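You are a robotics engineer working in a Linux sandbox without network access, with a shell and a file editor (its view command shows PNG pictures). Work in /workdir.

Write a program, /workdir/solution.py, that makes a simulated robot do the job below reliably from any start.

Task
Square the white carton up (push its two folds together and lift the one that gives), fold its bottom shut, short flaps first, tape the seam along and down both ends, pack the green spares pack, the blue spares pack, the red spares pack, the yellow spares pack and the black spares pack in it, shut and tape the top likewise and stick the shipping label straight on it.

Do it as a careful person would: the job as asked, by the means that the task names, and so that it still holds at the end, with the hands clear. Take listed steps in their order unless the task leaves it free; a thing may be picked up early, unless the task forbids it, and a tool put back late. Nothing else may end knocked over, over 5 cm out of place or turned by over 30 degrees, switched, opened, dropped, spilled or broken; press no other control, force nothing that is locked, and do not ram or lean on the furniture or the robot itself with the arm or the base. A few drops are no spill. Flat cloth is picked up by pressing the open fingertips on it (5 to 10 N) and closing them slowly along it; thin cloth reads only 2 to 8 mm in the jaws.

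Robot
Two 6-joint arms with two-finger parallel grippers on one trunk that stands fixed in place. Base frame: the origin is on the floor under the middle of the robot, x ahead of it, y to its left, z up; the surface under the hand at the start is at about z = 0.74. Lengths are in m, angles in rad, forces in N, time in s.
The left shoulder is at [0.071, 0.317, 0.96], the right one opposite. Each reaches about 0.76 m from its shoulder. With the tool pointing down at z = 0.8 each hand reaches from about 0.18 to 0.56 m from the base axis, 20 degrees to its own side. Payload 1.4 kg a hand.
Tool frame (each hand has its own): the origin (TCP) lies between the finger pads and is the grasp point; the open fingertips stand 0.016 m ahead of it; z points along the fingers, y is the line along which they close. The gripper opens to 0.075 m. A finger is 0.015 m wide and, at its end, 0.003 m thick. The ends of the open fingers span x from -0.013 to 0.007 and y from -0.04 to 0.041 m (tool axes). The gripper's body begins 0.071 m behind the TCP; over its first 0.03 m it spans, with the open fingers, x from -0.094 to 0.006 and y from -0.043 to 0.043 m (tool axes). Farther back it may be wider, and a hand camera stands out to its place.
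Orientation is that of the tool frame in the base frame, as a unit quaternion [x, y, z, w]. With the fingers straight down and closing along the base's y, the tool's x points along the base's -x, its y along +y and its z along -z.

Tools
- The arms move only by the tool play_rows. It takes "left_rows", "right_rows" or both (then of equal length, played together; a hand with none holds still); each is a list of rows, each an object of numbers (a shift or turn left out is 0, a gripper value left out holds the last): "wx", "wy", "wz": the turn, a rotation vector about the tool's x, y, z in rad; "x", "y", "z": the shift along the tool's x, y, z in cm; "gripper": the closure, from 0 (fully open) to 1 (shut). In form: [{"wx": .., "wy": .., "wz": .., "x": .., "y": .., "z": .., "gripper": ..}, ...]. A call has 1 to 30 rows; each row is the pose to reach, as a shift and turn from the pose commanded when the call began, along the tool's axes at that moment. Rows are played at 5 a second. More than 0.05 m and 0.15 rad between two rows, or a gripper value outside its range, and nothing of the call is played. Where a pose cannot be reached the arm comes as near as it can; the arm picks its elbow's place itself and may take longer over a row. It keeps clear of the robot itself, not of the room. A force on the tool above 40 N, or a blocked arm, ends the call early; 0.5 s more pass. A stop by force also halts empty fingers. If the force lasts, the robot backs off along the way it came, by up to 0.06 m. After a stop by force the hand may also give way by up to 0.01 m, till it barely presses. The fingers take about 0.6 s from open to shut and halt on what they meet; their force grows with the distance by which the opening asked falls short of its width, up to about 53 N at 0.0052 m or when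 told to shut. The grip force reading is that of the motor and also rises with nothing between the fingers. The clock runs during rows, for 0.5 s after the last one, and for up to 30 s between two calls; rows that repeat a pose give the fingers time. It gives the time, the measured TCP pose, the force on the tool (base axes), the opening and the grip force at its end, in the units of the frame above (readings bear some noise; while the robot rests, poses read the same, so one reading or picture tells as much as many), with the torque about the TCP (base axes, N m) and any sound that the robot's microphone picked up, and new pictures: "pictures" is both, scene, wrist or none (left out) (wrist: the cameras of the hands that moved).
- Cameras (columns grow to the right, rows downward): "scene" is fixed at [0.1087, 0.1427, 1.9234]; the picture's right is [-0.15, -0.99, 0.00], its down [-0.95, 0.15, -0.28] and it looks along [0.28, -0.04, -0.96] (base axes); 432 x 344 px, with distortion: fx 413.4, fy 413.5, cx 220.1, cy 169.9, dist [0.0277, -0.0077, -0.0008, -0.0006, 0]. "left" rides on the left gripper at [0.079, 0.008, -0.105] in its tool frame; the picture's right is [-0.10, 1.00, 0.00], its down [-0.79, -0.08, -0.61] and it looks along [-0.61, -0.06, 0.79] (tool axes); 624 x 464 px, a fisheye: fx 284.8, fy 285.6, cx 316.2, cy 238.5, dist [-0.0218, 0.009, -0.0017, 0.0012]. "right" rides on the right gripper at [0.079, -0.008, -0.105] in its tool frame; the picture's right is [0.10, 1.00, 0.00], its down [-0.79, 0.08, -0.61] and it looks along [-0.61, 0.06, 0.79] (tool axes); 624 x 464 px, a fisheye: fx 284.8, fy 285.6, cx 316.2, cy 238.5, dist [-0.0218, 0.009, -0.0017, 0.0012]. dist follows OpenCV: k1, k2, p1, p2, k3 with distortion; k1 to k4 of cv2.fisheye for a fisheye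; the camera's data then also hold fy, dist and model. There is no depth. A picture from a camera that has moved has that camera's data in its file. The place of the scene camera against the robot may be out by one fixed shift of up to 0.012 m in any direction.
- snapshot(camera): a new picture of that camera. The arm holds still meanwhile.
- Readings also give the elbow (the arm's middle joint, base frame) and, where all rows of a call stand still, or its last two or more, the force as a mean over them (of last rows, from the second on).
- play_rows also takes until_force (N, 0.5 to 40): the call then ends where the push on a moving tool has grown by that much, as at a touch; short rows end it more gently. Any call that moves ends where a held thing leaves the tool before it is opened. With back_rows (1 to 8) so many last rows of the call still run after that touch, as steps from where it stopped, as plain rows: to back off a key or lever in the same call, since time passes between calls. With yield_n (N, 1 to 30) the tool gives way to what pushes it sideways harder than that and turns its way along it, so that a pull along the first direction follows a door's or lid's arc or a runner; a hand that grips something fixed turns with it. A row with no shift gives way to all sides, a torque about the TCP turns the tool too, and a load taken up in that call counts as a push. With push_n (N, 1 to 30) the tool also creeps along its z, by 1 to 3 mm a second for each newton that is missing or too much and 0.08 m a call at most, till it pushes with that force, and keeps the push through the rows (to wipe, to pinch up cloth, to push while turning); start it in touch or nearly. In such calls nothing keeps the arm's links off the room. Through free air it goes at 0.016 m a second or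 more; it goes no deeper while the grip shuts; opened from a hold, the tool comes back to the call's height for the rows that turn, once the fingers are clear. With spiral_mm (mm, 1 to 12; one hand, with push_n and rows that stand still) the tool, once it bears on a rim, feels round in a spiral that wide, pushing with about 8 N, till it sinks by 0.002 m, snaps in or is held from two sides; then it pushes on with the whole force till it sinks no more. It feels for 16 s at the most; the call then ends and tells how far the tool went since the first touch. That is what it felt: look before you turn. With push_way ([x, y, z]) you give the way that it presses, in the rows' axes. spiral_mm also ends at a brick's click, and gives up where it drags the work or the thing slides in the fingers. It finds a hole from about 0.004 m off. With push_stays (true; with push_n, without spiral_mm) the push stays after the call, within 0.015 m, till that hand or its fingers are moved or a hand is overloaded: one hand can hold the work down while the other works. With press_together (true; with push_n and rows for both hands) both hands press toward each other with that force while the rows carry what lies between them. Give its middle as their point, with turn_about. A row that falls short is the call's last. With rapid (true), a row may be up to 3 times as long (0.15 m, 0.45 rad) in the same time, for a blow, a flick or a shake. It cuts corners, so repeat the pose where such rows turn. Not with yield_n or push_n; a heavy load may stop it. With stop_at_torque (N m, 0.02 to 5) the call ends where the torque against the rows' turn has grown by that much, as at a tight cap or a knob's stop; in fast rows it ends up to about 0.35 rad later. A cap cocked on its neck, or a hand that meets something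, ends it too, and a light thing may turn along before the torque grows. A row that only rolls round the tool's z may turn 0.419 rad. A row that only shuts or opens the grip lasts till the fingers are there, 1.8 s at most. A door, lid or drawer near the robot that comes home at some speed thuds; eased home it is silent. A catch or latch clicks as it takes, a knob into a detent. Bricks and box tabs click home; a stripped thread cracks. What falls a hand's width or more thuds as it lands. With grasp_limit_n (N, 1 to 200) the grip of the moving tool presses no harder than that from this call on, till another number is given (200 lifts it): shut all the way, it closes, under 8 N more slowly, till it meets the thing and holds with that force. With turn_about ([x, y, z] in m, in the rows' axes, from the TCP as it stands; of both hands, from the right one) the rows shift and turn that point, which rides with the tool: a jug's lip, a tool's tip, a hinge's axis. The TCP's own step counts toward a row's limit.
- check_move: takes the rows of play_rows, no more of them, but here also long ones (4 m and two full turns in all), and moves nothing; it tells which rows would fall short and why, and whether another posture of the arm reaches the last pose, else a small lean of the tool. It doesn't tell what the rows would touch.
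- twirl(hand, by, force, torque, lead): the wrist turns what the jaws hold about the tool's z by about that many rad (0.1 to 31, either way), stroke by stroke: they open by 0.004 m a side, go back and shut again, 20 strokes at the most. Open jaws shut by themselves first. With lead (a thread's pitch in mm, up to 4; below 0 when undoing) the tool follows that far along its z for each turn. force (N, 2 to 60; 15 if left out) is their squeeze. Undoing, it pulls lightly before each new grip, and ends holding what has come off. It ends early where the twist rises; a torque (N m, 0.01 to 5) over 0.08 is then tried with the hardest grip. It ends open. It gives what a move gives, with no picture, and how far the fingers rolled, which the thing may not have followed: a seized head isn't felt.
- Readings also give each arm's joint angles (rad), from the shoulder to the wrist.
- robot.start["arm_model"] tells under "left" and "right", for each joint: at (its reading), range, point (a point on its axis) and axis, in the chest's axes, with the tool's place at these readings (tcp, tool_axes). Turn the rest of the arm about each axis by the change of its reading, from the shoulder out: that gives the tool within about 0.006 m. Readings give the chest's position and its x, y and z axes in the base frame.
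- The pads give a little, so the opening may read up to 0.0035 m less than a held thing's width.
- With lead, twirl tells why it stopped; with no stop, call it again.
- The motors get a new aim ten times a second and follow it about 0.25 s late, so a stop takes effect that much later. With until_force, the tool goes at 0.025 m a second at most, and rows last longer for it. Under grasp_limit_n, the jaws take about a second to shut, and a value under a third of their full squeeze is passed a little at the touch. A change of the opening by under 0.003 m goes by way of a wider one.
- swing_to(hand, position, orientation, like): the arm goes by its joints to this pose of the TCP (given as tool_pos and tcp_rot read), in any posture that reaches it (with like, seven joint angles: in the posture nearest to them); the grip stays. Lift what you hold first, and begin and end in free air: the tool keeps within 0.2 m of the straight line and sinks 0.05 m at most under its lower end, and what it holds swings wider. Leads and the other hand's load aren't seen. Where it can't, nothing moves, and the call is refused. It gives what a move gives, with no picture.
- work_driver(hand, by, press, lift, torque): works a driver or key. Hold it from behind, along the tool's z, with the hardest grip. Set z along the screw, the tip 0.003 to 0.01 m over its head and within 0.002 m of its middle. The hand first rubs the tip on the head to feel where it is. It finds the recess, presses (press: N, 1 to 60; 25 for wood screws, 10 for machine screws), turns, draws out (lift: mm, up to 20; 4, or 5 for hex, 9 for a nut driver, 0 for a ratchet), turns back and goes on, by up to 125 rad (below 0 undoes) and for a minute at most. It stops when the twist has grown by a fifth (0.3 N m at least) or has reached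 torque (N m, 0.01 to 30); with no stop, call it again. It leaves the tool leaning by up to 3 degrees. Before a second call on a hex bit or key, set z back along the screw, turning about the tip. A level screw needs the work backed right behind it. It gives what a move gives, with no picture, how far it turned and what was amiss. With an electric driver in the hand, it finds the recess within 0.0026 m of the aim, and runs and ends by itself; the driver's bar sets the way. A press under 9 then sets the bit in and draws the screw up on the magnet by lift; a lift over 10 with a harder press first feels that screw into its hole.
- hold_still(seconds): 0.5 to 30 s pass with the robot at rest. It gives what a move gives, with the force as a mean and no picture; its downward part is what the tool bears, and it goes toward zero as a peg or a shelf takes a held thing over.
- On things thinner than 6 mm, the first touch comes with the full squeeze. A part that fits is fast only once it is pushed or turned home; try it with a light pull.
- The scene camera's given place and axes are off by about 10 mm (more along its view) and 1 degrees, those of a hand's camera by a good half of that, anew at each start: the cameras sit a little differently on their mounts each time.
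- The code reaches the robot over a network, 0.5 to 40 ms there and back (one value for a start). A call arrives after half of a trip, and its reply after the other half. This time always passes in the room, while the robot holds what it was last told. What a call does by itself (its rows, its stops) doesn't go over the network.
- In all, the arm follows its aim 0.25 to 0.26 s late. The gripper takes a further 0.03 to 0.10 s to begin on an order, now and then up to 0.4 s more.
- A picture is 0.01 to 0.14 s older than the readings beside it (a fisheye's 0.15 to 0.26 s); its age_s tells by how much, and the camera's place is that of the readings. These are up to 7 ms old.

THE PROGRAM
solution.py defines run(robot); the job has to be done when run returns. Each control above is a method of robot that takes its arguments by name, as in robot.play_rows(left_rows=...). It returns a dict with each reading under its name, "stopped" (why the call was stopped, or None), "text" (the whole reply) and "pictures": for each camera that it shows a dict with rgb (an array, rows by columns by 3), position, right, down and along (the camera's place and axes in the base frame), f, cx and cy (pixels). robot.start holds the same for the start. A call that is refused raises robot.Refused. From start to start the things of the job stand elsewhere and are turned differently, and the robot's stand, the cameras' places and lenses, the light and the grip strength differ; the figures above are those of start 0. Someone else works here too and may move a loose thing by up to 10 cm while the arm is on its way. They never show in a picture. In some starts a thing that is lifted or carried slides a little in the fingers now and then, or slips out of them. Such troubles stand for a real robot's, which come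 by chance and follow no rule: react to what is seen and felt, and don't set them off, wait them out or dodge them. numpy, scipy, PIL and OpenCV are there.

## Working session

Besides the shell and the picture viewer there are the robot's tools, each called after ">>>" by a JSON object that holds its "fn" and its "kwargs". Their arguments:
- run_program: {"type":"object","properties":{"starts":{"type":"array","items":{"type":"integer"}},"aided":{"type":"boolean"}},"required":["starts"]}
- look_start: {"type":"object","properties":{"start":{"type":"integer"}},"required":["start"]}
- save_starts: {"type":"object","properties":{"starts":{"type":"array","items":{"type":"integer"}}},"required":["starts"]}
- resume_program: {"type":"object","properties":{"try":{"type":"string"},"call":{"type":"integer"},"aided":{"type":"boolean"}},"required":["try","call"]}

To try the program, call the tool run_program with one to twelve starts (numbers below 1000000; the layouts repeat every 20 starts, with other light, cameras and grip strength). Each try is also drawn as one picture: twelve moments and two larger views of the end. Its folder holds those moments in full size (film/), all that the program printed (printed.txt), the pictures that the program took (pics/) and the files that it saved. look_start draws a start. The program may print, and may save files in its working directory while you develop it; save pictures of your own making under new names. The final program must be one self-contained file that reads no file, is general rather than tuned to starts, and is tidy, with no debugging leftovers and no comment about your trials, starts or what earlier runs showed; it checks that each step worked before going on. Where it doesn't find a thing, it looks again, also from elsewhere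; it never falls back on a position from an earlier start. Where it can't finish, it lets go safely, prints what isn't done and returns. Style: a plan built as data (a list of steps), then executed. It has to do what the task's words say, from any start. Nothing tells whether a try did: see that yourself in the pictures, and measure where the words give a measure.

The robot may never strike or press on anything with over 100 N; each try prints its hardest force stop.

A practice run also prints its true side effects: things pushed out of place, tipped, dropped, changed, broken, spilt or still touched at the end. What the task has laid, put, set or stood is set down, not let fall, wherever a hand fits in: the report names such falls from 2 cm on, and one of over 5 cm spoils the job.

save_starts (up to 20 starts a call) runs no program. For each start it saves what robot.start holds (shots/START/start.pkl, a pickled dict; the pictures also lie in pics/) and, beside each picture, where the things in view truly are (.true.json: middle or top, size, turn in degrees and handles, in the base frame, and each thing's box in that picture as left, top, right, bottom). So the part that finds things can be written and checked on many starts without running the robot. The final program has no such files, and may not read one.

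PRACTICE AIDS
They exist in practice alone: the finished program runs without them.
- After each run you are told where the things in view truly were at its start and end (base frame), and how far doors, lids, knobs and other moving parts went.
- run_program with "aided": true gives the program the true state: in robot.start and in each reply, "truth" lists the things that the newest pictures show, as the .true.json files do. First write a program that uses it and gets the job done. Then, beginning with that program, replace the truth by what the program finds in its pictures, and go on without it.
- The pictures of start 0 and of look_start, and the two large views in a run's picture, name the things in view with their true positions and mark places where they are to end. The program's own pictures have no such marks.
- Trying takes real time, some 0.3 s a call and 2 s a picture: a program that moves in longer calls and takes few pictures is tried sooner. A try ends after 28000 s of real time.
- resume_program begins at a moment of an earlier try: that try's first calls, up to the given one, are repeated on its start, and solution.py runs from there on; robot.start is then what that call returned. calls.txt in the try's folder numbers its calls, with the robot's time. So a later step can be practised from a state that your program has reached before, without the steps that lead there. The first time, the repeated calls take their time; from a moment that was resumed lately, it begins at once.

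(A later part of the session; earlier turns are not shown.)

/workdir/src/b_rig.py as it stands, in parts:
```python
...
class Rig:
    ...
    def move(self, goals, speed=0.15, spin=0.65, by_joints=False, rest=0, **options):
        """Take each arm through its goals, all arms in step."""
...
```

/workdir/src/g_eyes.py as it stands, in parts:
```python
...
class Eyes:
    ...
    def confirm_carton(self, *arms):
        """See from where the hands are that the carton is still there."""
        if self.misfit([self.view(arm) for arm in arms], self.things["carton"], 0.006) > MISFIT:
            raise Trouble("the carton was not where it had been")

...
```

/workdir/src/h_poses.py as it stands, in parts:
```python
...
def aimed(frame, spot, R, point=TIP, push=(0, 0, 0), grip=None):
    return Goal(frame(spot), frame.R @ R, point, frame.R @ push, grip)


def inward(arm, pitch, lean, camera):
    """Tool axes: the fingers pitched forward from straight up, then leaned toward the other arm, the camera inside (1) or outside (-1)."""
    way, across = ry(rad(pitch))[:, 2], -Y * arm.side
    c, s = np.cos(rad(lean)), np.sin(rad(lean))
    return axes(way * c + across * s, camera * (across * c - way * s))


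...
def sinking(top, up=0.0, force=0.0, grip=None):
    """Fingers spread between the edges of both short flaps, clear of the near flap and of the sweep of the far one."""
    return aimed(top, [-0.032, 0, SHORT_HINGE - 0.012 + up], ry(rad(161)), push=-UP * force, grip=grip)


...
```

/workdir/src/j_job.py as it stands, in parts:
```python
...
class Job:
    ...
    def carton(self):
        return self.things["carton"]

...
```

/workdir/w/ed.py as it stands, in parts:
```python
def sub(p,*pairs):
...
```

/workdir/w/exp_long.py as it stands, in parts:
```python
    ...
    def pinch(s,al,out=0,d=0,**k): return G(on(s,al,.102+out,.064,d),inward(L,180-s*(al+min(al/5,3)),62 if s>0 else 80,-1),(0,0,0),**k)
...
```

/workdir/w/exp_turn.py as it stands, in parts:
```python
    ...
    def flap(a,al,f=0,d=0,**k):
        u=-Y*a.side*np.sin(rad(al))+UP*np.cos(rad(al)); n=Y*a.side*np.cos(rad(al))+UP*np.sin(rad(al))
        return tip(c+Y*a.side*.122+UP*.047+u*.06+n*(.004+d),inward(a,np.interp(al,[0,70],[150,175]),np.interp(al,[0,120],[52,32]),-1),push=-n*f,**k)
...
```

```bash
cd /workdir; cat src/m_label.py src/n_run.py src/g_eyes.py src/d_see.py src/b_body.py
```

```text
from l_carton import *


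def check_label_held(job):
    if job.right.width < 0.0001:
        raise Trouble("the label is not in the right hand")


def lay_label(job):
    """Peel the label off its feeder and lay it lengthwise on the near half of the top, its free end first."""
    left, right = job.arms
    job.rest(left)
    knack, gun = label_knack(job.things["feeder"]), job.things["gun"]
    rooms = [job.layout.try_knack(knack, job.carton, {**job.things, "gun": gun.moved(frame)})[0] for frame in (gun.frame, job.gun_home)]
    if rooms[0] < min(rooms[1], knack.enough) - 0.002:
        return_gun(job)
    job.eyes.find(right, "feeder")
    tilt, *hold = job.layout.style(knack)
    offered = offered_label(job.things["feeder"])
    before, *pinch = label_pinching(offered, tilt, *hold)
    job.go({right: before})
    job.move({right: pinch}, speed=0.03, rest=3)
    job.move({right: label_holding(offered, LABEL_PEEL, tilt, *hold)}, speed=0.03)
    check_label_held(job)
    right.burden = np.c_[Frame(right.goal.p, right.goal.R).local(right.goal.spot + DANGLING_LABEL @ offered.R.T), np.full(len(DANGLING_LABEL), 0.02)]
    job.go({right: label_holding(label_place(job.carton.top), LABEL_LAY, LABEL_TILT, *hold)[0]}, speed=0.15)
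    job.eyes.find_carton([left])
    check_label_held(job)
    place = label_place(job.carton.top)
    job.move({right: label_holding(place, LABEL_LAY, LABEL_TILT, *hold)}, speed=0.04)
    right.burden = NOTHING
    pin = lambda *style: [dabbing(left, place(X * 0.025), style, up, grip=1) for up in (0.04, 0)]
    over, on = pin(*job.planner.choose(left, "pin the label", DAB_STYLES, pin, touch=["carton"], width=0))
    job.go({left: over})
    job.move({left: [on, on.but(push=-6 * UP)]}, speed=0.05)
    job.move({right: label_holding(place, [(0, 0.005)], LABEL_TILT, *hold, 0.011)}, rest=2)
    job.move({right: label_holding(place, [(-0.04, 0.007)], LABEL_TILT, *hold, 0.011)}, speed=0.02)
    job.move({right: right.goal.but(UP * 0.05)})
    job.move({left: [on, over]}, speed=0.05)
    job.eyes.label_slant(locate(job))


def press_label(job):
    """Press the label down all over."""
    left = job.left
    if job.retrying:
        locate(job)
    top, dab = job.carton.top, ((0.02, 0), (0, 0), (0, 10), (0, 10), (0, 0), (0.02, 0))
    job.go({left: label_pressing(left, top, 0.045, 0.04)})
    job.move({left: [label_pressing(left, top, along, *key) for along in np.linspace(0.045, -0.045, 6) for key in dab]}, speed=0.06)
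    if abs(job.eyes.label_slant(locate(job))) > 8:
        print("Not done: the shipping label is stuck on, but not straight.")
from m_label import *

PLAN = [
    ("find the carton", calibrate),
    ("find the other things", survey),
    ("lay the tape gun ready", ready_gun),
    ("move the packs out of the way", make_room),
    ("square the carton up", square_up),
    ("turn the carton bottom up", tip_over, "on flaps", "turn"),
    ("move the carton to where its bottom is shut", shift, "bottom"),
    ("fold the short bottom flaps", fold_short_flaps, "bottom", 132),
    ("fold the long bottom flaps", fold_long_flaps, "bottom"),
    ("tape the bottom", tape_seam, "bottom"),
    ("lay the carton on its side", tip_over, "on side", "pack"),
    ("stand the carton on its bottom", tip_over, "upright", "pack"),
    *[(f"pack the {colour} spares pack", stow, colour) for colour in PACKS],
    ("move the carton to where its top is shut", shift, "top"),
    ("fold the short top flaps", fold_short_flaps, "top", 124),
    ("fold the long top flaps", fold_long_flaps, "top"),
    ("tape the top", tape_seam, "top"),
    ("move the carton to where it is labelled", slide, "label"),
    ("lay the shipping label on the carton", lay_label),
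    ("press the shipping label down", press_label),
    ("put the tape gun back", return_gun),
    ("take the hands clear", Job.let_go),
]
ATTEMPTS = 4


def attempt(job, action, *arguments):
    """Tells whether an action went through."""
    try:
        action(job, *arguments)
    except (Trouble, job.rig.robot.Refused) as trouble:
        print(f"Trouble: {trouble}.")
        return False
    return True


def run(robot):
    job = Job(robot)
    for number, (what, *step) in enumerate(PLAN):
        for tries in range(ATTEMPTS):
            job.retrying = tries > 0
            if attempt(job, *step):
                break
            attempt(job, Job.let_go)
        else:
            print("Not done: " + "; ".join(what for what, *_ in PLAN[number:]) + ".")
            return
    print("The carton is packed, taped and labelled.")
from d_see import *
from f_plan import *

USUAL_ERRORS = np.r_[0.006, 0.01, 0.012, 0.06, 0.025, 0.04, [0.02] * 3, [0.006] * 3, [0.01] * 3]
TIP_CORNERS = np.array([[0.0058, side * 0.039, 0.0155] for side in (-1, 1)])
WIDE, CLOSE = (40, 28, 18, 10, 6, 4), (12, 7, 4)
MISFIT = 0.025


class Eyes:
    """Looks with the hands' cameras and keeps the places of the things up to date."""

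    def __init__(self, planner):
        self.planner, self.rig, self.things = planner, planner.rig, planner.things
        self.table_colours = {}

    def view(self, arm):
        """A new picture by this hand, once it has come to rest, with the robot masked out."""
        self.rig.settle()
        picture = self.rig.robot.snapshot(camera=arm.hand)["pictures"][arm.hand]
        if arm not in self.table_colours:
            self.table_colours[arm] = table_colour(Camera(picture, *arm.camera(arm.q)))
        view = View(arm, picture, self.table_colours[arm])
        own, other = (self.planner.outline(each, each.q) for each in (arm, self.rig.other(arm)))
        view.hide_balls(np.r_[own[:7], other])
        view.hide(corners_of(TRUNK[0]))
        fingers = np.split(own[FINGERS], 2)
        for part in (*fingers, np.r_[fingers[0][-3:], fingers[1][-3:], own[FINGERS.stop:][:6]]):
            view.hide((part[:, None, :3] + (part[:, None, 3:] + 0.002) * block(2)).reshape(-1, 3))
        return view

    def look(self, arms, target, distance=0.32, slope=55, swing=0, spread=0.0):
        """Views of a point, or of one beside it for each hand, from about this far, this steeply and this much from the hand's own side."""
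        changes = sorted(product((0, 1, 2, -1), (0, 1, -1, 2), (0, 1, -1, 2, -2), (0, 2, -2)), key=np.linalg.norm)
        options = [(distance + 0.04 * d, slope + 10 * s, swing + 20 * w, 20 * r) for d, s, w, r in changes]
        goals, partner = {}, () if len(arms) == 2 else None
        for arm in arms:
            aim = lambda *option: [self.planner.viewpoint(arm, target + Y * arm.side * spread, *option)]
            goals[arm] = aim(*self.planner.choose(arm, "look", options, aim, partner=partner))[0]
            partner = self.planner.posed(arm, goals[arm])
        self.planner.go(goals)
        return [self.view(arm) for arm in arms]

    def fingertips(self, views):
        """The pixels of a hand's open fingertips: the ends of what stays dark in all of its views."""
        light = np.max([view.log[..., 1] for view in views], axis=0)
        tips = []
        for u, v in views[0].pixels(Frame(*views[0].arm.pose(views[0].q))(TIP_CORNERS)).astype(int) - 35:
            rows, columns = np.nonzero(cv2.resize(light[v:v + 70, u:u + 70], None, fx=4, fy=4, interpolation=cv2.INTER_CUBIC) < -0.45)
            if not len(rows):
                raise Trouble("a fingertip does not show in its hand's pictures")
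            tips.append([u + (columns[rows < rows.min() + 6].mean() - 1.5) / 4, v + (rows.min() - 1.5) / 4])
        return np.array(tips)

    def calibrate(self, views, things, reaches):
        """Find how each arm's readings and camera are off, from varied views of the same things."""
        own = {arm: [view for view in views if view.arm is arm] for arm in self.rig.arms}
        tips = {arm: self.fingertips(own[arm]) for arm in own}
        middles = {arm: arm_base(arm.hand) + [0.3, 0, -0.15] for arm in own}

        def place_cameras(errors):
            doubts = []
            for arm, arm_errors in zip(own, np.split(errors, 2)):
                arm.errors = arm_errors
                for view in own[arm]:
                    view.p, view.R = arm.camera(view.q)
                doubts += [arm.errors / USUAL_ERRORS, (view.pixels(Frame(*arm.pose(view.q))(TIP_CORNERS)) - tips[arm]).ravel() / 0.6,
                           (arm.pose(joints_for(arm.hand, middles[arm], DOWN)[0])[0] - middles[arm]) / 0.002]
            return np.concatenate(doubts)

        matches = fit(views, things, reaches, np.concatenate([arm.errors for arm in own]), place_cameras)
        for arm in own:
            arm.goal = Goal(*arm.pose(arm.aim))
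        return matches

    def spot(self, thing, views, low, high, yaws=None):
        """Place a thing where the views show it within an area; tells whether they do."""
        match, frame = search(views, thing.pattern, low, high, rad(thing.yaws if yaws is None else yaws))
        seen = thing.moved(frame)
        if match < 0.48 or thing.outlines and fit(views, [seen], CLOSE)[0] < 8:
            return False
        thing.frame = seen.frame
        return True

    def find(self, arm, name):
        """Look for a thing round its last place, from one side after another; gives the views that show it."""
        thing = self.things[name]
        for distance, slope, swing, within in ((0.28, 65, 0, 0.13), (0.38, 60, 40, 0.25), (0.4, 55, -30, 0.4)):
            views = self.look([arm], thing.frame(thing.centre), distance, slope, swing)
            if self.spot(thing, views, thing.frame.p[:2] - within, thing.frame.p[:2] + within):
                return views
        raise Trouble(f"the {name} is not to be seen")

    def confirm(self, arm, name):
        """See from where the hand is that a thing is still there, and exactly where."""
        thing = self.things[name]
        if not self.spot(thing, [self.view(arm)], thing.frame.p[:2] - 0.015, thing.frame.p[:2] + 0.015, np.degrees(thing.frame.yaw) + np.arange(-12, 13, 4)):
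            self.find(arm, name)
            raise Trouble(f"the {name} was not where it had been")

    def misfit(self, views, carton, slack=0.0):
        """How much of the views contradicts a supposed carton: table seen in it, and card seen beside it."""
        filled = [corners_of(box, 0.012 + slack) for name, thing in {**self.things, "carton": carton}.items() if name != "table" for box in thing.boxes()]
        table_top = self.things["table"].frame(block([*(TABLE_SIZE - 0.08), 0], [*TABLE_SIZE / 2, 0]))
        body = carton.frame(carton.solids[0] - slack * np.sign(carton.solids[0] - carton.centre) * [1, 1, 0])
        wrong, area = 0, 1
        for view in views:
            inside = view.within(body) & view.clear
            if carton.raised():
                inside &= ~view.cover(np.vstack(carton.raised()))
            beside = view.cover(table_top) & view.cover(carton.frame(resting((0.5, 0.7, 0.3)))) & ~view.cover(*filled) & view.clear
            tableness = view.maps["table"].astype(int) - view.maps["wall"]
            amiss = inside & (tableness > 100) | beside & (tableness < -150)
            wrong += np.sum(cv2.erode(amiss, np.ones((5, 5))))
            area += np.sum(inside)
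        return wrong / area

    def match_carton(self, views, carton, shift):
        """How many points of a carton's outline match the views once it is fitted to them from beside its place, and that fit."""
        carton = carton.but(frame=carton.frame.then([*shift, 0]))
        matches = fit(views, [carton], WIDE)[0]
        return matches * (self.misfit(views, carton) < MISFIT), carton

    def find_carton(self, arms=None, others=()):
        """Look at the carton from one side after another, till it is found as supposed or as one of the others; gives the views."""
        supposed = self.things["carton"]
        for distance, slope, swing in ((0.42, 55, 20), (0.46, 60, 45), (0.46, 65, -10)):
            views = self.look(arms or self.rig.arms, supposed.frame(supposed.centre * [1, 1, 0]), distance, slope, swing, 0.05)
            for shift in sorted(product((0, -0.08, 0.08), repeat=2), key=np.linalg.norm):
                matches, carton = max((self.match_carton(views, carton, shift) for carton in (supposed, *others)),
                                      key=lambda match: match[0] * (1.3 if match[1].stance == supposed.stance else 1))
                if matches >= 20 * len(views):
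                    self.things["carton"] = carton
                    return views
        raise Trouble(f"the carton is not to be seen as it should be ({supposed.stance})")

    def confirm_carton(self, *arms):
        """See from where the hands are that the carton is still there."""
        if self.misfit([self.view(arm) for arm in arms], self.things["carton"], 0.006) > MISFIT:
            raise Trouble("the carton was not where it had been")

    def taped(self, views):
        """The least share of the seam, and of a stretch down either end, that the views show covered with tape."""
        top, shares = self.things["carton"].top, []
        stretches = [(UP, grid([-0.006, 0.006], np.linspace(-0.115, 0.115, 47), SKIN))]
        stretches += [(way, grid([-0.006, 0.006], -np.linspace(0.008, 0.04, 9), way[1] * (HALF_LENGTH + SKIN))[..., [0, 2, 1]]) for way in (Y, -Y)]
        for normal, points in stretches:
            seen = np.array([view.shows("tape", top(points)) for view in views if (top.local(view.p) - points[0, 0]) @ normal > 0.03])
            seen = seen[np.isfinite(seen)]
            shares.append(np.mean(seen > 0.4) if len(seen) else 0)
        return min(shares)

    def label_slant(self, views):
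        """The angle, in degrees, between the carton's edges and the lines of print on its top."""
        points = grid(np.arange(-0.08, 0.08, 0.001), np.arange(-0.11, 0.11, 0.001), SKIN)
        angles, sharpness, area = np.arange(-45, 45.0), 0, 0
        for view in views:
            light, clear = (view.sample(self.things["carton"].top(points), image) for image in (view.log[..., 0].copy(), view.clear))
            ink = points[(cv2.morphologyEx(light, cv2.MORPH_BLACKHAT, np.ones((11, 11))) > 0.18) & (clear > 0)]
            lines = [np.histogram(ink @ rz(rad(angle))[:, 1], np.arange(-0.1505, 0.15, 0.002))[0] for angle in angles]
            sharpness, area = sharpness + np.sum(np.diff(lines) ** 2, axis=1), max(area, len(ink))
        if area < 400:
            raise Trouble("the label does not show on the carton")
        return angles[np.argmax(sharpness)]
from c_cam import *
from e_world import *

CELL = 0.003
GREENNESS, WARMTH = np.float32([-0.6, 1, -0.4]), np.float32([1, 0, -1])
CARD_TINT = np.float32([0.37, 0.25, 0.33])
HUES = {"red": (0, 24), "tape": (32, 16), "yellow": (49, 16), "green": (135, 40), "blue": (212, 30)}


def near(value, width):
    return np.clip(2 - 2 * np.abs(value) / width, 0, 1)


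def ramp(value, zero, one):
    return np.clip((value - zero) / (one - zero), 0, 1)


def log_colours(rgb, blur):
    return np.log(cv2.GaussianBlur(rgb.astype(np.float32), (0, 0), blur) + 2)


def table_colour(camera):
    """The colour that the bare table has in this camera: the commonest pale green at table height."""
    seen = camera.sample(grid(np.arange(0.2, 0.7, 0.005), np.arange(-0.45, 0.6, 0.005), TABLE), log_colours(camera.rgb, 1.5)).reshape(-1, 3)
    seen = seen[(seen[:, 1] > np.log(60)) & (np.abs(seen @ WARMTH + 0.07) < 0.25)]
    counts, bins = np.histogram(seen @ GREENNESS, np.arange(0.08, 0.22, 0.005))
    like = np.abs(seen @ GREENNESS - bins[np.argmax(np.convolve(counts, np.ones(5), "same"))]) < 0.02
    return np.median(seen[like], 0)


class View(Camera):
    """A hand's picture with maps (0 to 255) of what looks like bare table, white card and so on, and of what is not hidden."""

    def __init__(self, arm, picture, table):
        super().__init__(picture, *arm.camera(arm.q))
        self.arm, self.q = arm, arm.q
        self.log = log_colours(self.rgb, 0.7) - table
        tint = cv2.GaussianBlur(self.log, (0, 0), 0.8)
        green, warm, light = tint @ GREENNESS, tint @ WARMTH, tint[..., 1]
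        hue, depth, value = cv2.split(cv2.cvtColor(np.exp(self.log - CARD_TINT), cv2.COLOR_RGB2HSV))
        maps = {look: near(wrap(hue - middle, 360), width) * ramp(depth, 0.27, 0.42) * ramp(value, 0.1, 0.18) for look, (middle, width) in HUES.items()}
        maps["table"] = ramp(green, -0.06, -0.02) * ramp(green, 0.105, 0.06) * near(warm, 0.2) * near(light + 0.2, 0.9)
        maps["wall"] = ramp(green, 0.005, -0.025) * ramp(green, -0.2, -0.16) * near(warm, 0.5) * ramp(light, -0.85, -0.6)
        maps["card"] = near(green + 0.115, 0.085) * near(warm - 0.03, 0.25) * ramp(light, -0.5, -0.3)
        maps["black"] = ramp(value, 0.5, 0.35) * ramp(depth, 0.5, 0.35) * (1 - maps["table"])
        maps["pale"] = ramp(value, 0.5, 0.7) * ramp(depth, 0.4, 0.25) * (1 - maps["table"])
        self.maps = {look: np.uint8(255 * share) for look, share in maps.items()}
        self.maps.update({"not " + look: 255 - self.maps[look] for look in ("table", "card", "red")})
        self.green, self.clear = green, cv2.erode(np.uint8(self.rgb.max(2) > 7), np.ones((3, 3)))

    def cover(self, *bodies):
        """A mask of the pixels that convex bodies, given by their corners, cover."""
        mask = np.zeros_like(self.clear)
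        for corners in bodies:
            points = np.linspace(corners[:, None], corners, 9 if len(corners) < 50 else 4).reshape(-1, 3)
            sight = (points - self.p) @ self.R
            points = points[sight[:, 2] > 0.1 * np.linalg.norm(sight, axis=1)]
            if len(points) > 2:
                cv2.fillConvexPoly(mask, cv2.convexHull(self.pixels(points).astype(np.int32)), 1)
        return mask

    def hide(self, *bodies):
        self.clear &= ~self.cover(*bodies)

    def hide_balls(self, balls):
        for ball, distance in zip(balls, np.linalg.norm(balls[:, :3] - self.p, axis=1)):
            if (ball[:3] - self.p) @ self.R[:, 2] > 0.1 * distance:
                cv2.circle(self.clear, self.pixels(ball[:3]).astype(int).tolist(), int(self.f[0] * (ball[3] + 0.012) / distance), 0, -1)

    def shows(self, look, points):
        """How much each point of a grid looks like this (0 to 1), or nan where it is hidden."""
        return np.where(self.sample(points, self.clear), self.sample(points, self.maps[look]) / 255, np.nan)

    def silhouette(self, corners):
        """The pairs of corners that bound a convex body in this picture."""
        d = corners - self.p
        d /= np.linalg.norm(d, axis=1)[:, None]
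        d = d @ axes(d.sum(0), self.R[:, 0] + self.R[:, 1] * 0.01)
        hull = cv2.convexHull((1000 * d[:, :2] / np.maximum(d[:, 2:], 0.02)).astype(np.float32), returnPoints=False)[:, 0]
        return np.c_[hull, np.roll(hull, -1)]

    def within(self, corners):
        """A mask of the pixels inside a convex body's silhouette, which the lens bends."""
        ends = corners[self.silhouette(corners)]
        rim = self.pixels(np.linspace(ends[:, 0], ends[:, 1], 12, axis=1).reshape(-1, 3))
        return cv2.fillPoly(np.zeros_like(self.clear), [rim.astype(np.int32)], 1) & self.cover(corners)

    def edges(self, frame, outline, reach):
        """Where the picture shows an outline: the edges' ends (in the frame's axes) and the rays to them (camera axes)."""
        corners, inside, outside = outline
        ends = corners[self.silhouette(frame(corners))]
        counts = np.round(np.linalg.norm(ends[:, 1] - ends[:, 0], axis=1) / 0.008).astype(int)
        share = np.concatenate([(np.arange(n) + 1) / (n + 1) for n in counts])[:, None]
        ends = np.repeat(ends, counts, axis=0)
        a, b = frame(ends[:, 0]), frame(ends[:, 1])
        uv = self.pixels(a + share * (b - a))
        along = self.pixels(a + (share + 1e-3) * (b - a)) - uv
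        normal = along[:, ::-1] * [1, -1] / np.linalg.norm(along, axis=1)[:, None]
        steps = np.arange(-reach, reach + 1.0)

        def across(image, offset):
            at = (uv[:, None] + normal[:, None] * (steps + offset)[:, None]).astype(np.float32)
            return cv2.remap(image, at[..., 0], at[..., 1], cv2.INTER_LINEAR).astype(float)

        inner, outer = (np.array([sum(across(self.maps[look], side * k) for k in (2.5, 3.5, 5)) / 765 for look in (inside, outside)]) for side in (-1, 1))
        contrast = (inner[0] - outer[0] + outer[1] - inner[1]) / 2
        slope = np.linalg.norm(across(self.log, 0.7) - across(self.log, -0.7), axis=2)
        worth = (np.minimum(inner[0], outer[1]) > 0.45) * (contrast - 0.25) * np.sqrt(slope) * (1 - 0.3 * (steps / reach) ** 2) * across(self.clear, 0)
        if outside == "table":
            worth *= ramp(np.abs(sum(across(self.green, k) - across(self.green, -k) for k in (2.5, 4, 5.5))) / 3, 0.025, 0.06)
        row, best = np.arange(len(uv)), np.argmax(worth[:, 1:-1], 1) + 1
        low, top, high = (slope[row, best + k] for k in (-1, 0, 1))
        found = (worth[row, best] > 0) & (top > 0.03)
        shift = steps[best] + np.clip(0.5 * (high - low) / np.maximum(2 * top - low - high, 1e-6), -1, 1)
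        return ends[found], self.rays(uv + normal * shift[:, None])[found]


def search(views, pattern, low, high, yaws):
    """How well (0 to 1) the views show a pattern at the best place in an area, and that place."""
    pad = int(max(np.linalg.norm(points, axis=1).max() for *_, points in pattern) / CELL) + 2
    xs, ys = (a + CELL * np.arange(-pad, (b - a) / CELL + pad) for a, b in zip(low, high))
    layers = {}
    for height in {height for _, height, _ in pattern}:
        cells, looks = grid(xs, ys, TABLE + height), {look for look, level, _ in pattern if level == height}
        sums, weight = dict.fromkeys(looks, 0.003), 0.01
        for view in views:
            sight, uv = cells - view.p, view.pixels(cells).astype(np.float32)
            worth = cv2.remap(view.clear, uv, None, cv2.INTER_NEAREST) * np.minimum(0.285 * sight[..., 2] / np.sum(sight ** 2, -1), 1) ** 2
            sums = {look: sums[look] + worth / 255 * cv2.remap(view.maps[look], uv, None, cv2.INTER_LINEAR) for look in looks}
            weight = weight + worth
        layers.update({(look, height): np.float32(sums[look] / weight) for look in looks})
    best = -1, None
    for yaw in yaws:
        match = 1
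        for look, height, points in pattern:
            kernel = np.zeros((2 * pad + 1,) * 2, np.float32)
            np.add.at(kernel, tuple(np.round(points @ rz(yaw).T / CELL + pad).astype(int).T[:2]), 1 / len(points))
            match = match * np.maximum(cv2.matchTemplate(layers[look, height], kernel, cv2.TM_CCORR), 0) ** (1 / len(pattern))
        i, j = np.unravel_index(np.argmax(match), match.shape)
        if match[i, j] > best[0]:
            best = match[i, j], standing(xs[i + pad], ys[j + pad], yaw)
    return best


def fit(views, things, reaches, extra=np.zeros(0), place_cameras=lambda extra: []):
    """Shift and turn things on the table, and with them any unknowns of the cameras, till their outlines match the views.

    place_cameras applies those unknowns and gives how unlikely they are. The result is, for each thing, how many points
    of its outline match.
    """
    start = np.array([[*thing.frame.p[:2], thing.frame.yaw] for thing in things])
    levels = np.array([thing.frame.p[2] for thing in things])
    values = np.r_[start.ravel(), extra]
    for reach in reaches:
        found = [(i, k, *view.edges(thing.frame, outline, reach)) for i, view in enumerate(views) for k, thing in enumerate(things) for outline in thing.outlines]
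        of_view, of_thing = (np.concatenate([np.full(len(item[3]), item[n]) for item in found]) for n in (0, 1))
        ends, rays = (np.concatenate([item[n] for item in found]) for n in (2, 3))

        def misses(values):
            x, y, yaw = values[:start.size].reshape(-1, 3)[of_thing].T[..., None]
            c, s = np.cos(yaw), np.sin(yaw)
            sight = np.stack([x + c * ends[..., 0] - s * ends[..., 1], y + s * ends[..., 0] + c * ends[..., 1], levels[of_thing, None] + ends[..., 2]], -1)
            sight -= np.array([view.p for view in views])[of_view, None]
            normal = np.cross(sight[:, 0], sight[:, 1])
            return 290 * np.einsum("ni,nij,nj->n", normal, np.array([view.R for view in views])[of_view], rays) / np.linalg.norm(normal, axis=1)

        def residuals(values, weights):
            doubts = place_cameras(values[start.size:])
            return np.r_[weights * misses(values), doubts, ((values[:start.size].reshape(-1, 3) - start) / [0.03, 0.03, 0.3]).ravel()]

        for _ in range(4):
            weights = 0.5 / np.hypot(reach / 6, misses(values))
            r = residuals(values, weights)
            J = np.array([residuals(values + step, weights) - r for step in 1e-6 * np.eye(len(values))]).T / 1e-6
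            values = values - np.linalg.solve(J.T @ J, J.T @ r)
            place_cameras(values[start.size:])
        for thing, place, level in zip(things, values[:start.size].reshape(-1, 3), levels):
            thing.frame = standing(*place, level)
    return np.bincount(of_thing, np.abs(misses(values)) < 2, len(things))
from a_base import *

FINGER = np.array([[0.002, 0.0015, 0.013, 0.003], [-0.005, 0.0015, 0.013, 0.003], [-0.018, 0.002, -0.003, 0.003],
                   [0.003, 0.004, -0.02, 0.004], [-0.033, 0.003, -0.02, 0.004], [0, 0.01, -0.04, 0.006],
                   [-0.055, 0.006, -0.042, 0.006], [0, 0.018, -0.062, 0.008], [-0.045, 0.018, -0.062, 0.008],
                   [-0.089, 0.012, -0.058, 0.008]])
PALM = np.array([[x, y, -0.082, 0.011] for x in (-0.084, -0.004) for y in (-0.033, 0, 0.033)]
                + [[-CRANK, 0, -0.095, 0.03], [-CRANK, 0, -0.125, 0.03], [-CRANK, 0, -HAND, 0.035],
                   [0.01, 0, -0.128, 0.007], [0.045, 0, -0.128, 0.007], [0.087, 0, -0.12, 0.018]])


class Frame:
    """A place and axes in the base frame."""

    def __init__(self, p, R=np.eye(3)):
        self.p, self.R = np.array(p, float), R
        self.yaw = np.arctan2(R[1, 0], R[0, 0])

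    def __call__(self, points):
        return np.asarray(points, float) @ self.R.T + self.p

    def local(self, points):
        return (np.asarray(points, float) - self.p) @ self.R

    def then(self, p=(0, 0, 0), R=np.eye(3)):
        return Frame(self(p), self.R @ R)

    def toward(self, other, share):
        return Frame(self.p + share * (other.p - self.p), self.R @ turned(share * rotvec(self.R.T @ other.R)))

    def box(self, size, middle=(0, 0, 0), R=np.eye(3)):
        return np.c_[self.R @ R, self(middle), np.asarray(size) / 2]

    def balls(self, balls):
        return np.c_[self(balls[:, :3]), balls[:, 3]]

    def inverse(self):
        return Frame(-self.p @ self.R, self.R.T)


def standing(x, y, yaw, z=TABLE):
    return Frame([x, y, z], rz(yaw))


def hand_balls(width):
    """Balls (middle and radius, tool axes) that outline a hand opened this wide."""
    finger = FINGER + [0, width / 2, 0, 0]
    return np.r_[finger, finger * [1, -1, 1, 1], PALM]


def arm_balls(hand, q):
    """Balls that outline an arm up to its wrist."""
    (shoulder, elbow, wrist, knuckle, _), _ = arm_points(hand, q)
    swivel = rz(q[0])
    ridge = elbow - swivel @ ry(q[1] + q[2])[:, 0] * 0.06
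    housing = Frame(knuckle, swivel @ ry(q[1] + q[2] + q[3]))([[-0.064, 0, -0.032], [-0.066, 0, -0.002]])
    middles = [shoulder + (elbow - shoulder) * k for k in (0, 0.25, 0.5, 0.75, 1)]
    middles += [ridge + (wrist - ridge) * k for k in (0.2, 0.4, 0.6, 0.8, 1)] + list(housing)
    return np.c_[middles, [0.055, 0.038, 0.038, 0.038, 0.06, 0.043, 0.041, 0.041, 0.041, 0.041, 0.033, 0.033]]


def box_gaps(balls, boxes):
    """The distance of each ball from the nearest box."""
    boxes = np.asarray(boxes)
    d = np.abs((balls[None, :, :3] - boxes[:, None, :, 3]) @ boxes[:, :, :3]) - boxes[:, None, :, 4]
    return (np.linalg.norm(np.maximum(d, 0), axis=2) + np.minimum(d.max(2), 0)).min(0) - balls[:, 3]


def ball_gaps(balls, others):
    """The distance of each ball from the nearest of the others."""
    return (np.linalg.norm(balls[:, None, :3] - others[:, :3], axis=2) - others[:, 3]).min(1) - balls[:, 3]


BASE = Frame([0, 0, 0])
TRUNK = [BASE.box([0.28, 0.88, 0.03], [0, 0, 0.885]), BASE.box([0.09, 0.09, 1.5], [-0.05, 0, 0.75]), BASE.box([0.2, 0.28, 0.16], [-0.04, 0, 1.45])]
```

```bash
cd /workdir; cat w/ed.py; cat w/dry2.py; cat src/dev2.py; cat src/dev.py
```

```text
def sub(p,*pairs):
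    p='/workdir/src/'+p+'.py' if '/' not in p else p
    s=open(p).read()
    for a,b in zip(pairs[::2],pairs[1::2]):
        if '...' in a and a not in s:
            h,t=a.split('...'); assert s.count(h)==1,(p,h,s.count(h)); i=s.index(h); j=s.index(t,i+len(h))+len(t) if t else len(s); s=s[:i]+b+s[j:]
        else:
            assert s.count(a)==1,(p,a,s.count(a)); s=s.replace(a,b)
    open(p,'w').write(s)
"""dry run of the whole plan on surveyed layouts: dry2.py [-v] layouts..."""
import sys; sys.path[:0]=['/workdir/src','/workdir/w']
import os; os.environ['OMP_NUM_THREADS']=os.environ['OPENBLAS_NUM_THREADS']='1'
from dev2 import *
class Echo:
    class Refused(Exception): pass
    def __init__(s,start): s.start=start; s.r=dict(start); s.n=0
    def play_rows(s,**kw):
        for h in SIDE:
            for w in kw.get(h+'_rows',[]):
                rows=kw[h+'_rows']
                if 'gripper' in w:
                    t=[f.f_locals['thing'].width for f,_ in traceback.walk_stack(sys._getframe()) if f.f_code.co_name=='take']
                    s.r[h+'_gripper_width']=max(opening(w['gripper']),t[0] if t else .002)
        s.r['clock']+=len(rows)/5+.5; s.n+=1; return dict(s.r,stopped=None,heard='rip, snap')
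    def swing_to(s,**k): return dict(s.r,stopped=None)
    def hold_still(s,seconds): s.r["clock"]+=seconds; return dict(s.r,stopped=None)
def read(a,r):
    if not hasattr(a,'aim'): return read0(a,r)
    a.q=a.aim; a.width=r[a.hand+'_gripper_width']
read0=Arm.read; Arm.read=read
Eyes.view=lambda e,a:None; Eyes.spot=lambda *a,**k:True; Eyes.misfit=lambda *a:0; Eyes.match_carton=lambda e,v,c,s:(99+(c.slant=={2:2,25:25}.get(e.things['carton'].slant,90)),c)
for n,v in(('taped',1),('label_slant',0),('in_hand',None)): setattr(Eyes,n,lambda *a,v=v,**k:v)
play0=Rig.play
def play(g,paths,**k):
    P=J.planner
    for a,path in paths.items():
        hard=TRUNK+[b for n,t in J.things.items() if n!='carton' and not(where().split(':')[0] in('take','put','draw_near','lay_label','stow') and np.linalg.norm(t.frame.p[:2]-path[-1].p[:2])<.07+.1*('draw' in where() or 'label' in where())) for b in t.boxes()]
        for i,G in list(enumerate(path))[::-2]:
            o=g.other(a); B=P.posed(a,G); C=Carton(J.carton.frame,J.carton.stance,shut=90) if 'carton' in J.things else None
            for kind,v,lim in(('m',a.margin(G),.04),('hit',box_gaps(B[2:],hard).min(),.008),('arms',ball_gaps(B,P.posed(o,paths[o][i] if o in paths else None)).min(),.006),('box',box_gaps(np.delete(B[:44],FINGERS,0)[2:],J.carton.boxes()).min() if where().split(':')[0] not in('tip_over','squeeze','stow','shift','unclamp','fold_short_flaps') else 1,.004),('table',(np.delete(B[:44],FINGERS,0)@[0,0,1,-1]).min()-TABLE,.008)):
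                k_=(where(),a.hand[0]*(kind!='arms'),kind)
                if v<low.get(k_,lim): low[k_]=round(float(v),3)
    play0(g,paths,**k)
Rig.play=play
def setup(i):
    global J,low
    L=pickle.load(open('/workdir/w/layouts.pkl','rb'))[i]; E=Echo(pickle.load(open(f'/workdir/shots/{i}/start.pkl','rb'))); J=Job(E); low={}
    for n,p in L.items(): J.things[n]=t=Carton(None) if n=='carton' else make_pack(n) if n in PACKS else globals()['make_'+n](); t.frame=standing(*p)
    J.gun_home=J.things['gun'].frame
    return J,E
def draw(J):
    im=np.full((450,750,3),255,np.uint8); px=lambda p:np.int32(np.c_[(.8-p[:,1])*500,(.95-p[:,0])*500])
    for b,c in zip(J.layout.reserved,px(J.layout.reserved)): cv2.circle(im,c.tolist(),int(b[3]*500),(230,230,230),-1)
    cv2.polylines(im,[cv2.convexHull(px(J.things['table'].frame(block([*TABLE_SIZE,0],[*TABLE_SIZE/2,0]))))],1,(0,150,0))
    col={'green':(0,160,0),'blue':(255,0,0),'red':(0,0,255),'yellow':(0,200,200),'gun':(0,100,255)}
    for n,t in J.things.items():
        for f,w in((t.frame,2),(J.first[n],1)):
            for s in (Carton(None) if n=='carton' and w==1 else t).solids: cv2.polylines(im,[cv2.convexHull(px(f(s)))],1,col.get(n,(0,0,0)),w)
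    return im
def one(i):
    J,E=setup(i); o=f'{i}:'; t0=time.time(); J.first={n:t.frame for n,t in J.things.items()}; what='stations'; im=None
    try:
        J.rest(*J.arms); J.layout.choose_stations(); J.layout.choose_station('label',{'gun':J.things['gun']},[label_knack(J.things['feeder'])])
        for k,(what,action,*args) in list(enumerate(PLAN))[2:]:
            t=time.time(); c=E.r['clock']; action(J,*args)
            if '-v' in sys.argv or time.time()-t>15: o+=f' [{k} {time.time()-t:.0f}s sim {E.r["clock"]-c:.0f}]'
            if action is make_room: im=draw(J); G=J.things['gun']; o+=' '.join(f'{n[0]}({c.frame.p[0]*100:.0f},{c.frame.p[1]*100:.0f},{np.degrees(c.frame.yaw):.0f})' for n,c in [*J.layout.stations.items(),('G',G)])+' spare %.3f'%J.layout.spare(G)
        o+=' DONE'
    except Exception as e: o+=f'\n   FAIL {what}: {e!r} '+str([f'{f.name}:{f.lineno}' for f in traceback.extract_tb(sys.exc_info()[2])][1:5])
    cv2.imwrite(f'/tmp/lay{i:02d}.png',draw(J) if im is None else im)
    return o+f' sim {E.r["clock"]:.0f} calls {E.n} cpu {time.time()-t0:.0f}\n   '+'; '.join(f'{" ".join(k)} {v}' for k,v in low.items())
if __name__=='__main__':
    from multiprocessing import Pool
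    ids=[int(a) for a in sys.argv[1:] if a[0]!='-'] or sorted(pickle.load(open('/workdir/w/layouts.pkl','rb')))
    for r in Pool(2).imap(one,ids): print(r,flush=True)
"""development runner: runs steps of PLAN with logging, checkpoints for resume"""
from n_run import *
from dev import Spy,sys,time,pickle,glob,os,traceback
import copy as cp, g_eyes, b_rig, io
def key(r): return np.r_[r['clock']*.0002,r['left_tool_pos'],r['right_tool_pos'],r['left_gripper_width'],r['right_gripper_width']]
def freeze(job):
    r,l,v=job.rig.robot,job.rig.last,job.__dict__.pop('first_views',None); job.rig.robot=job.rig.last=None
    b=pickle.dumps(job); job.rig.robot,job.rig.last,job.first_views=r,l,v; return b
def diff(f,p,yaw,per=360): return '(%+.0f %+.0f %+.1f)'%(*(1000*(f.p[:2]-np.array(p)[:2])),wrap(np.degrees(f.yaw)-yaw,per))
LOG=io.StringIO()
def log(*a): print(*a,file=LOG)
def where(): return next((f'{f.name}:{f.lineno}' for f in traceback.extract_stack()[::-1] if os.path.basename(f.filename)[:2] in('k_','l_','m_','j_') and f.name not in('move','go')),'')
def instrument(S):
    if hasattr(Rig,'_play'): return
    Rig._play,Eyes._misfit,search0,fit0=Rig.play,Eyes.misfit,g_eyes.search,g_eyes.fit
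    def play(g,paths,**k):
        try: g._play(paths,**k)
        finally:
            r=g.last; log(f'#{g.robot.n} t={r["clock"]:.0f} {where()}',*[f'{a.hand[0].upper()} e{((a.where(a.goal.point)-a.goal.spot)*1000).round().astype(int)} F{np.round(r[a.hand+"_contact_force"]).astype(int)} w{a.width*1000:.1f} m{a.margin(a.goal):.2f}' for a in paths],r.get('heard',''),r['stopped'] or '')
    def misfit(e,v,c,*a): m=e._misfit(v,c,*a); log(f'   #{e.rig.robot.n} misfit {m:.3f}',c.stance,c.slant,c.frame.p[:2],'%.1f'%np.degrees(c.frame.yaw)); return m
    def search(*a): r=search0(*a); log('   search %.2f'%r[0],a[1][0][0]); return r
    def fit(v,t,re,*a): r=fit0(v,t,re,*a); LOG.write(f'   fit {r} {len(v)}'+'\n'*(re is CLOSE or len(v)>5)); return r
    taped0=Eyes.taped
    def taped(*a): r=taped0(*a); log('   taped %.2f'%r); return r
    Eyes.taped=taped
    Rig.play,Eyes.misfit,g_eyes.search,g_eyes.fit=play,misfit,search,fit
def state(S,job):
    T=S.T; o=''
    for n,t in job.things.items():
        if n in PACKS and n in T: o+=n[:3]+diff(t.frame,T[n]['centre'],T[n]['yaw'],180)
        if n=='gun' and 'handles' in T.get('red tape gun',{}): o+=' gun'+diff(t.frame,T['red tape gun']['handles'][0],T['red tape gun']['yaw'])
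        if n=='feeder' and 'shipping label' in T: o+=' lab'+diff(t.frame,T['shipping label']['centre'],T['shipping label']['yaw']+90)
        if n=='carton' and t.stance in('on flaps','upright') and 'inside' in T: o+=' box'+diff(t.frame,T['inside']['top'],T['inside']['yaw']+90,180)
    return o+' '+' '.join(''.join(w[0] for w in n.split())+f"={t['now']:.0f}" for n,t in sorted(T.items()) if 'now' in t and t['n']>=S.n-3)
def runner(until=99,extra=None,attempts=1,skip=(),before=None):
    def run(robot):
        S=Spy(robot); S.say=log; instrument(S); marks=[]; first=0
        if robot.start.get('clock',0)>0:
            best=(9,None)
            for f in sorted(glob.glob('/workdir/runs/*/job.pkl'))[-40:]:
                for k,*a in pickle.load(open(f,'rb')):
                    d=np.abs(k-key(robot.start)).max()
                    if d<=best[0]: best=(d,a)
            if best[0]>.003: print('NO MATCH',best[0])
            first,b,S.n,T=best[1]; job=pickle.loads(b); S.T={**T,**S.T}; job.rig.robot=S; job.rig.note(robot.start)
            if 'carton' in job.things and job.carton.stance=='flat': job.carton.slant=2
            job.__dict__.setdefault('overbend',129)
            first=[s[0] for s in PLAN].index(first)+1
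        else: job=Job(S); job.rig.last=robot.start
        try:
            if before: before(S,job)
            for i,(what,action,*args) in list(enumerate(PLAN))[first:until]:
                if i in skip: continue
                for k in range(attempts):
                    job.retrying=k>0
                    try: action(job,*args); break
                    except Trouble as e:
                        if k==attempts-1: raise
                        print('TROUBLE',S.n,what,e); log('TROUBLE',e); job.let_go()
                marks.append((key(job.rig.last),what,freeze(job),S.n,dict(S.T)))
                log(f'== {i} {what}',state(S,job)); print(S.n,end=' ')
            if extra: extra(S,job)
        except Exception: print('\n',[f'{f.name}:{f.lineno}' for f in traceback.extract_tb(sys.exc_info()[2])][1:],repr(sys.exc_info()[1])[:200])
        finally:
            pickle.dump(marks,open('job.pkl','wb')); pickle.dump(S.log,open('log.pkl','wb')); open('trace.txt','w').write(LOG.getvalue()); print('t',job.rig.last['clock'],'real',round(time.time()-S.t0))
    return run
from b_rig import *
import sys,time,pickle,glob,os,traceback,copy
np.set_printoptions(precision=3,suppress=True,linewidth=200)
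class Spy:
    """wraps robot: logs and keeps truth"""
    def __init__(s,robot):
        s.r=robot; s.start=robot.start; s.Refused=robot.Refused; s.T={}; s.n=0; s.log=[]; s.upd(robot.start); s.t0=time.time()
    def upd(s,r):
        for t in r.get('truth',[]):
            n=t['name'].replace('white carton ','')
            if n=='spares pack': n={0.09:'green',0.085:'blue',0.075:'red',0.062:'yellow',0.06:'black'}.get(max(t['size']),n)
            t['n']=s.n; s.T[n]=t
    def __getattr__(s,name):
        if name.startswith('__'): raise AttributeError(name)
        def f(**kw):
            r=getattr(s.r,name)(**kw); s.n+=1; s.upd(r)
            s.log.append((s.n,name,kw,{k:v for k,v in r.items() if k not in('pictures',)}))
            for k in r:
                if 'out of reach' in k: s.__dict__.get('say',print)(f'  #{s.n}',k,r[k])
            return r
        return f
    def ang(s,only=''):
        o=''
        for n,t in sorted(s.T.items()):
            if 'now' in t and t['n']==s.n and (only in n or 'wall' in n): o+=' '+''.join(w[0] for w in n.split())+f"={t['now']:.0f}"
        return o
    def show(s,*names):
        for n in names:
            t=s.T.get(n)
            if t: print('   ',n,{k:v for k,v in t.items() if k in('centre','top','yaw','tilt','pivot','axis','now')},'' if t['n']==s.n else 'STALE')
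def st(g,tag='',arms=None):
    for a in arms or g.arms:
        G=a.goal; print(f'#{g.robot.n} t={g.last["clock"]} {tag} {a.hand[0]}',a.where(G.point),'err',((a.where(G.point)-G.spot)*1000).round(1),np.degrees(rotvec(a.pose()[1]@G.R.T)).round(1),'F',g.last[a.hand+'_contact_force'],'w',a.width,'m %.2f'%a.margin(G))
def tip(spot,R,**k): return Goal(spot,R,TIP,**k)
def session(fn):
    """decorator: builds spy and rig, restores the arms on resume, saves logs"""
    def run(robot):
        S=Spy(robot); marks=[]
        key=lambda r:np.r_[r['clock']*.002,r['left_tool_pos'],r['right_tool_pos'],r['left_gripper_width'],r['right_gripper_width']]
        if robot.start.get('clock',0)>0:
            best=(9,None)
            for f in sorted(glob.glob('/workdir/runs/*/arms.pkl'))[-60:]:
                for k,*a in pickle.load(open(f,'rb')):
                    d=np.abs(k-key(robot.start)).max()
                    if d<=best[0]: best=(d,a)
            if best[0]>.003: print('NO AIM',best[0])
            g=Rig.__new__(Rig); g.robot=S; g.arms,S.n,T=best[1]; S.T={**T,**S.T}; g.left,g.right=g.arms; g.note(robot.start)
        else:
            g=Rig(S); g.last=robot.start
            for k,e in pickle.load(open('/workdir/w/errors.pkl','rb')):
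                if np.abs(k-robot.start['pictures']['scene']['position']).max()<1e-4:
                    for a in g.arms: a.errors=e[a.hand]; a.goal=Goal(*a.pose())
        def w(*a,_f=g.play,**k):
            try: _f(*a,**k)
            finally: marks.append((key(g.last),copy.deepcopy(g.arms),S.n,dict(S.T)))
        g.play=w; g.snap=lambda *c:[S.snapshot(camera=x) for x in c]
        try: fn(S,g)
        except Exception: print([f'{f.name}:{f.lineno}' for f in traceback.extract_tb(sys.exc_info()[2])],repr(sys.exc_info()[1])[:200])
        finally:
            pickle.dump(marks,open('arms.pkl','wb')); pickle.dump(S.log,open('log.pkl','wb')); print('real',round(time.time()-S.t0))
    return run
```

```bash
cd /workdir; cat > w/e.py <<'E'
from ed import sub
sub('h_poses','def sinking(...grip=grip)','''def sinking(arm, top, up=0.0, across=-0.036, force=0.0, grip=None):
    """The slanting edges of the right fingers level across both short flaps, clear of the sweep of the far flap."""
    return aimed(top, [across, 0.055, SHORT_HINGE - 0.004 + up], inward(arm, 180, 42, 1), push=-UP * force, grip=grip)''',
'inward(arm, 165, 18, -1)','inward(arm, 165, 18, 1)')
sub('i_layout','[sinking(carton.top, up) for up in (0, 0.07)], width=JAWS','[sinking(arm, carton.top, *key) for key in ((0.04,), (0.085,), (0.11, -0.01))], width=0.025')
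sub('l_carton','        job.go({right: sinking(...speed=0.04)','''        job.go({right: sinking(right, top, 0.11, -0.01, grip=0.67), left: pinch(rests_at, 0.07, grip=0.3)})
        job.eyes.confirm_carton(*job.arms)
        job.move({right: [sinking(right, top, 0.05, -0.01), sinking(right, top, 0.04), sinking(right, top, force=2)]}, speed=0.06)''',
'np.linspace(rests_at, 58, 4)','np.linspace(rests_at, 52, 4)','sinking(top, 0.07)}','sinking(right, top, 0.085)}')
E
python w/e.py; time python w/dry2.py 2 3 5 9
```

```text
2:s(44,8,0) t(42,4,0) b(47,-2,10) p(44,8,0) t(49,-10,0) l(48,8,0) G(22,-33,70) spare 0.017 DONE sim 850 calls 327 cpu 40
   fold_long_flap:194 r box -0.013; fold_long_flap:215 r box 0.002; take:57 l m 0.009; clamp:87 r hit 0.005; unclamp:92 r hit 0.004
3:s(44,4,0) t(42,0,0) b(47,-2,10) p(44,8,0) t(47,-6,4) l(48,8,0) G(26,-22,-100) spare 0.055 DONE sim 852 calls 324 cpu 30
   fold_long_flap:194 r box -0.013; fold_long_flap:215 r box 0.002; fold_long_flap:196 l m 0.033; fold_long_flap:197 l m 0.039; clamp:87 l m 0.022
5:s(42,0,0) t(42,0,0) b(47,-2,10) p(44,8,0) t(47,-8,0) l(36,0,0) G(53,-28,-80) spare 0.019 DONE sim 823 calls 318 cpu 31
   fold_long_flap:194 r box -0.013; fold_long_flap:215 r box 0.002
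9:s(44,4,0) t(40,4,0) b(47,-2,10) p(40,8,0) t(45,-8,0) l(42,8,0) G(29,-19,-90) spare 0.026 DONE sim 842 calls 322 cpu 35
   fold_long_flap:194 r box -0.013; fold_long_flap:215 r box 0.002; clamp:87 r hit 0.004; clamp:85 r m -0.003; clamp:87 r m -0.011; tip_over:117 r m 0.033; tape_seam:271 r hit 0.007; roll:251 r hit 0.0; clamp:85 r hit 0.006; unclamp:92 r m 0.012; lay_label:21 r hit 0.001; lay_label:22 r hit 0.006
real	1m14.892s
user	2m13.524s
sys	0m1.492s
```

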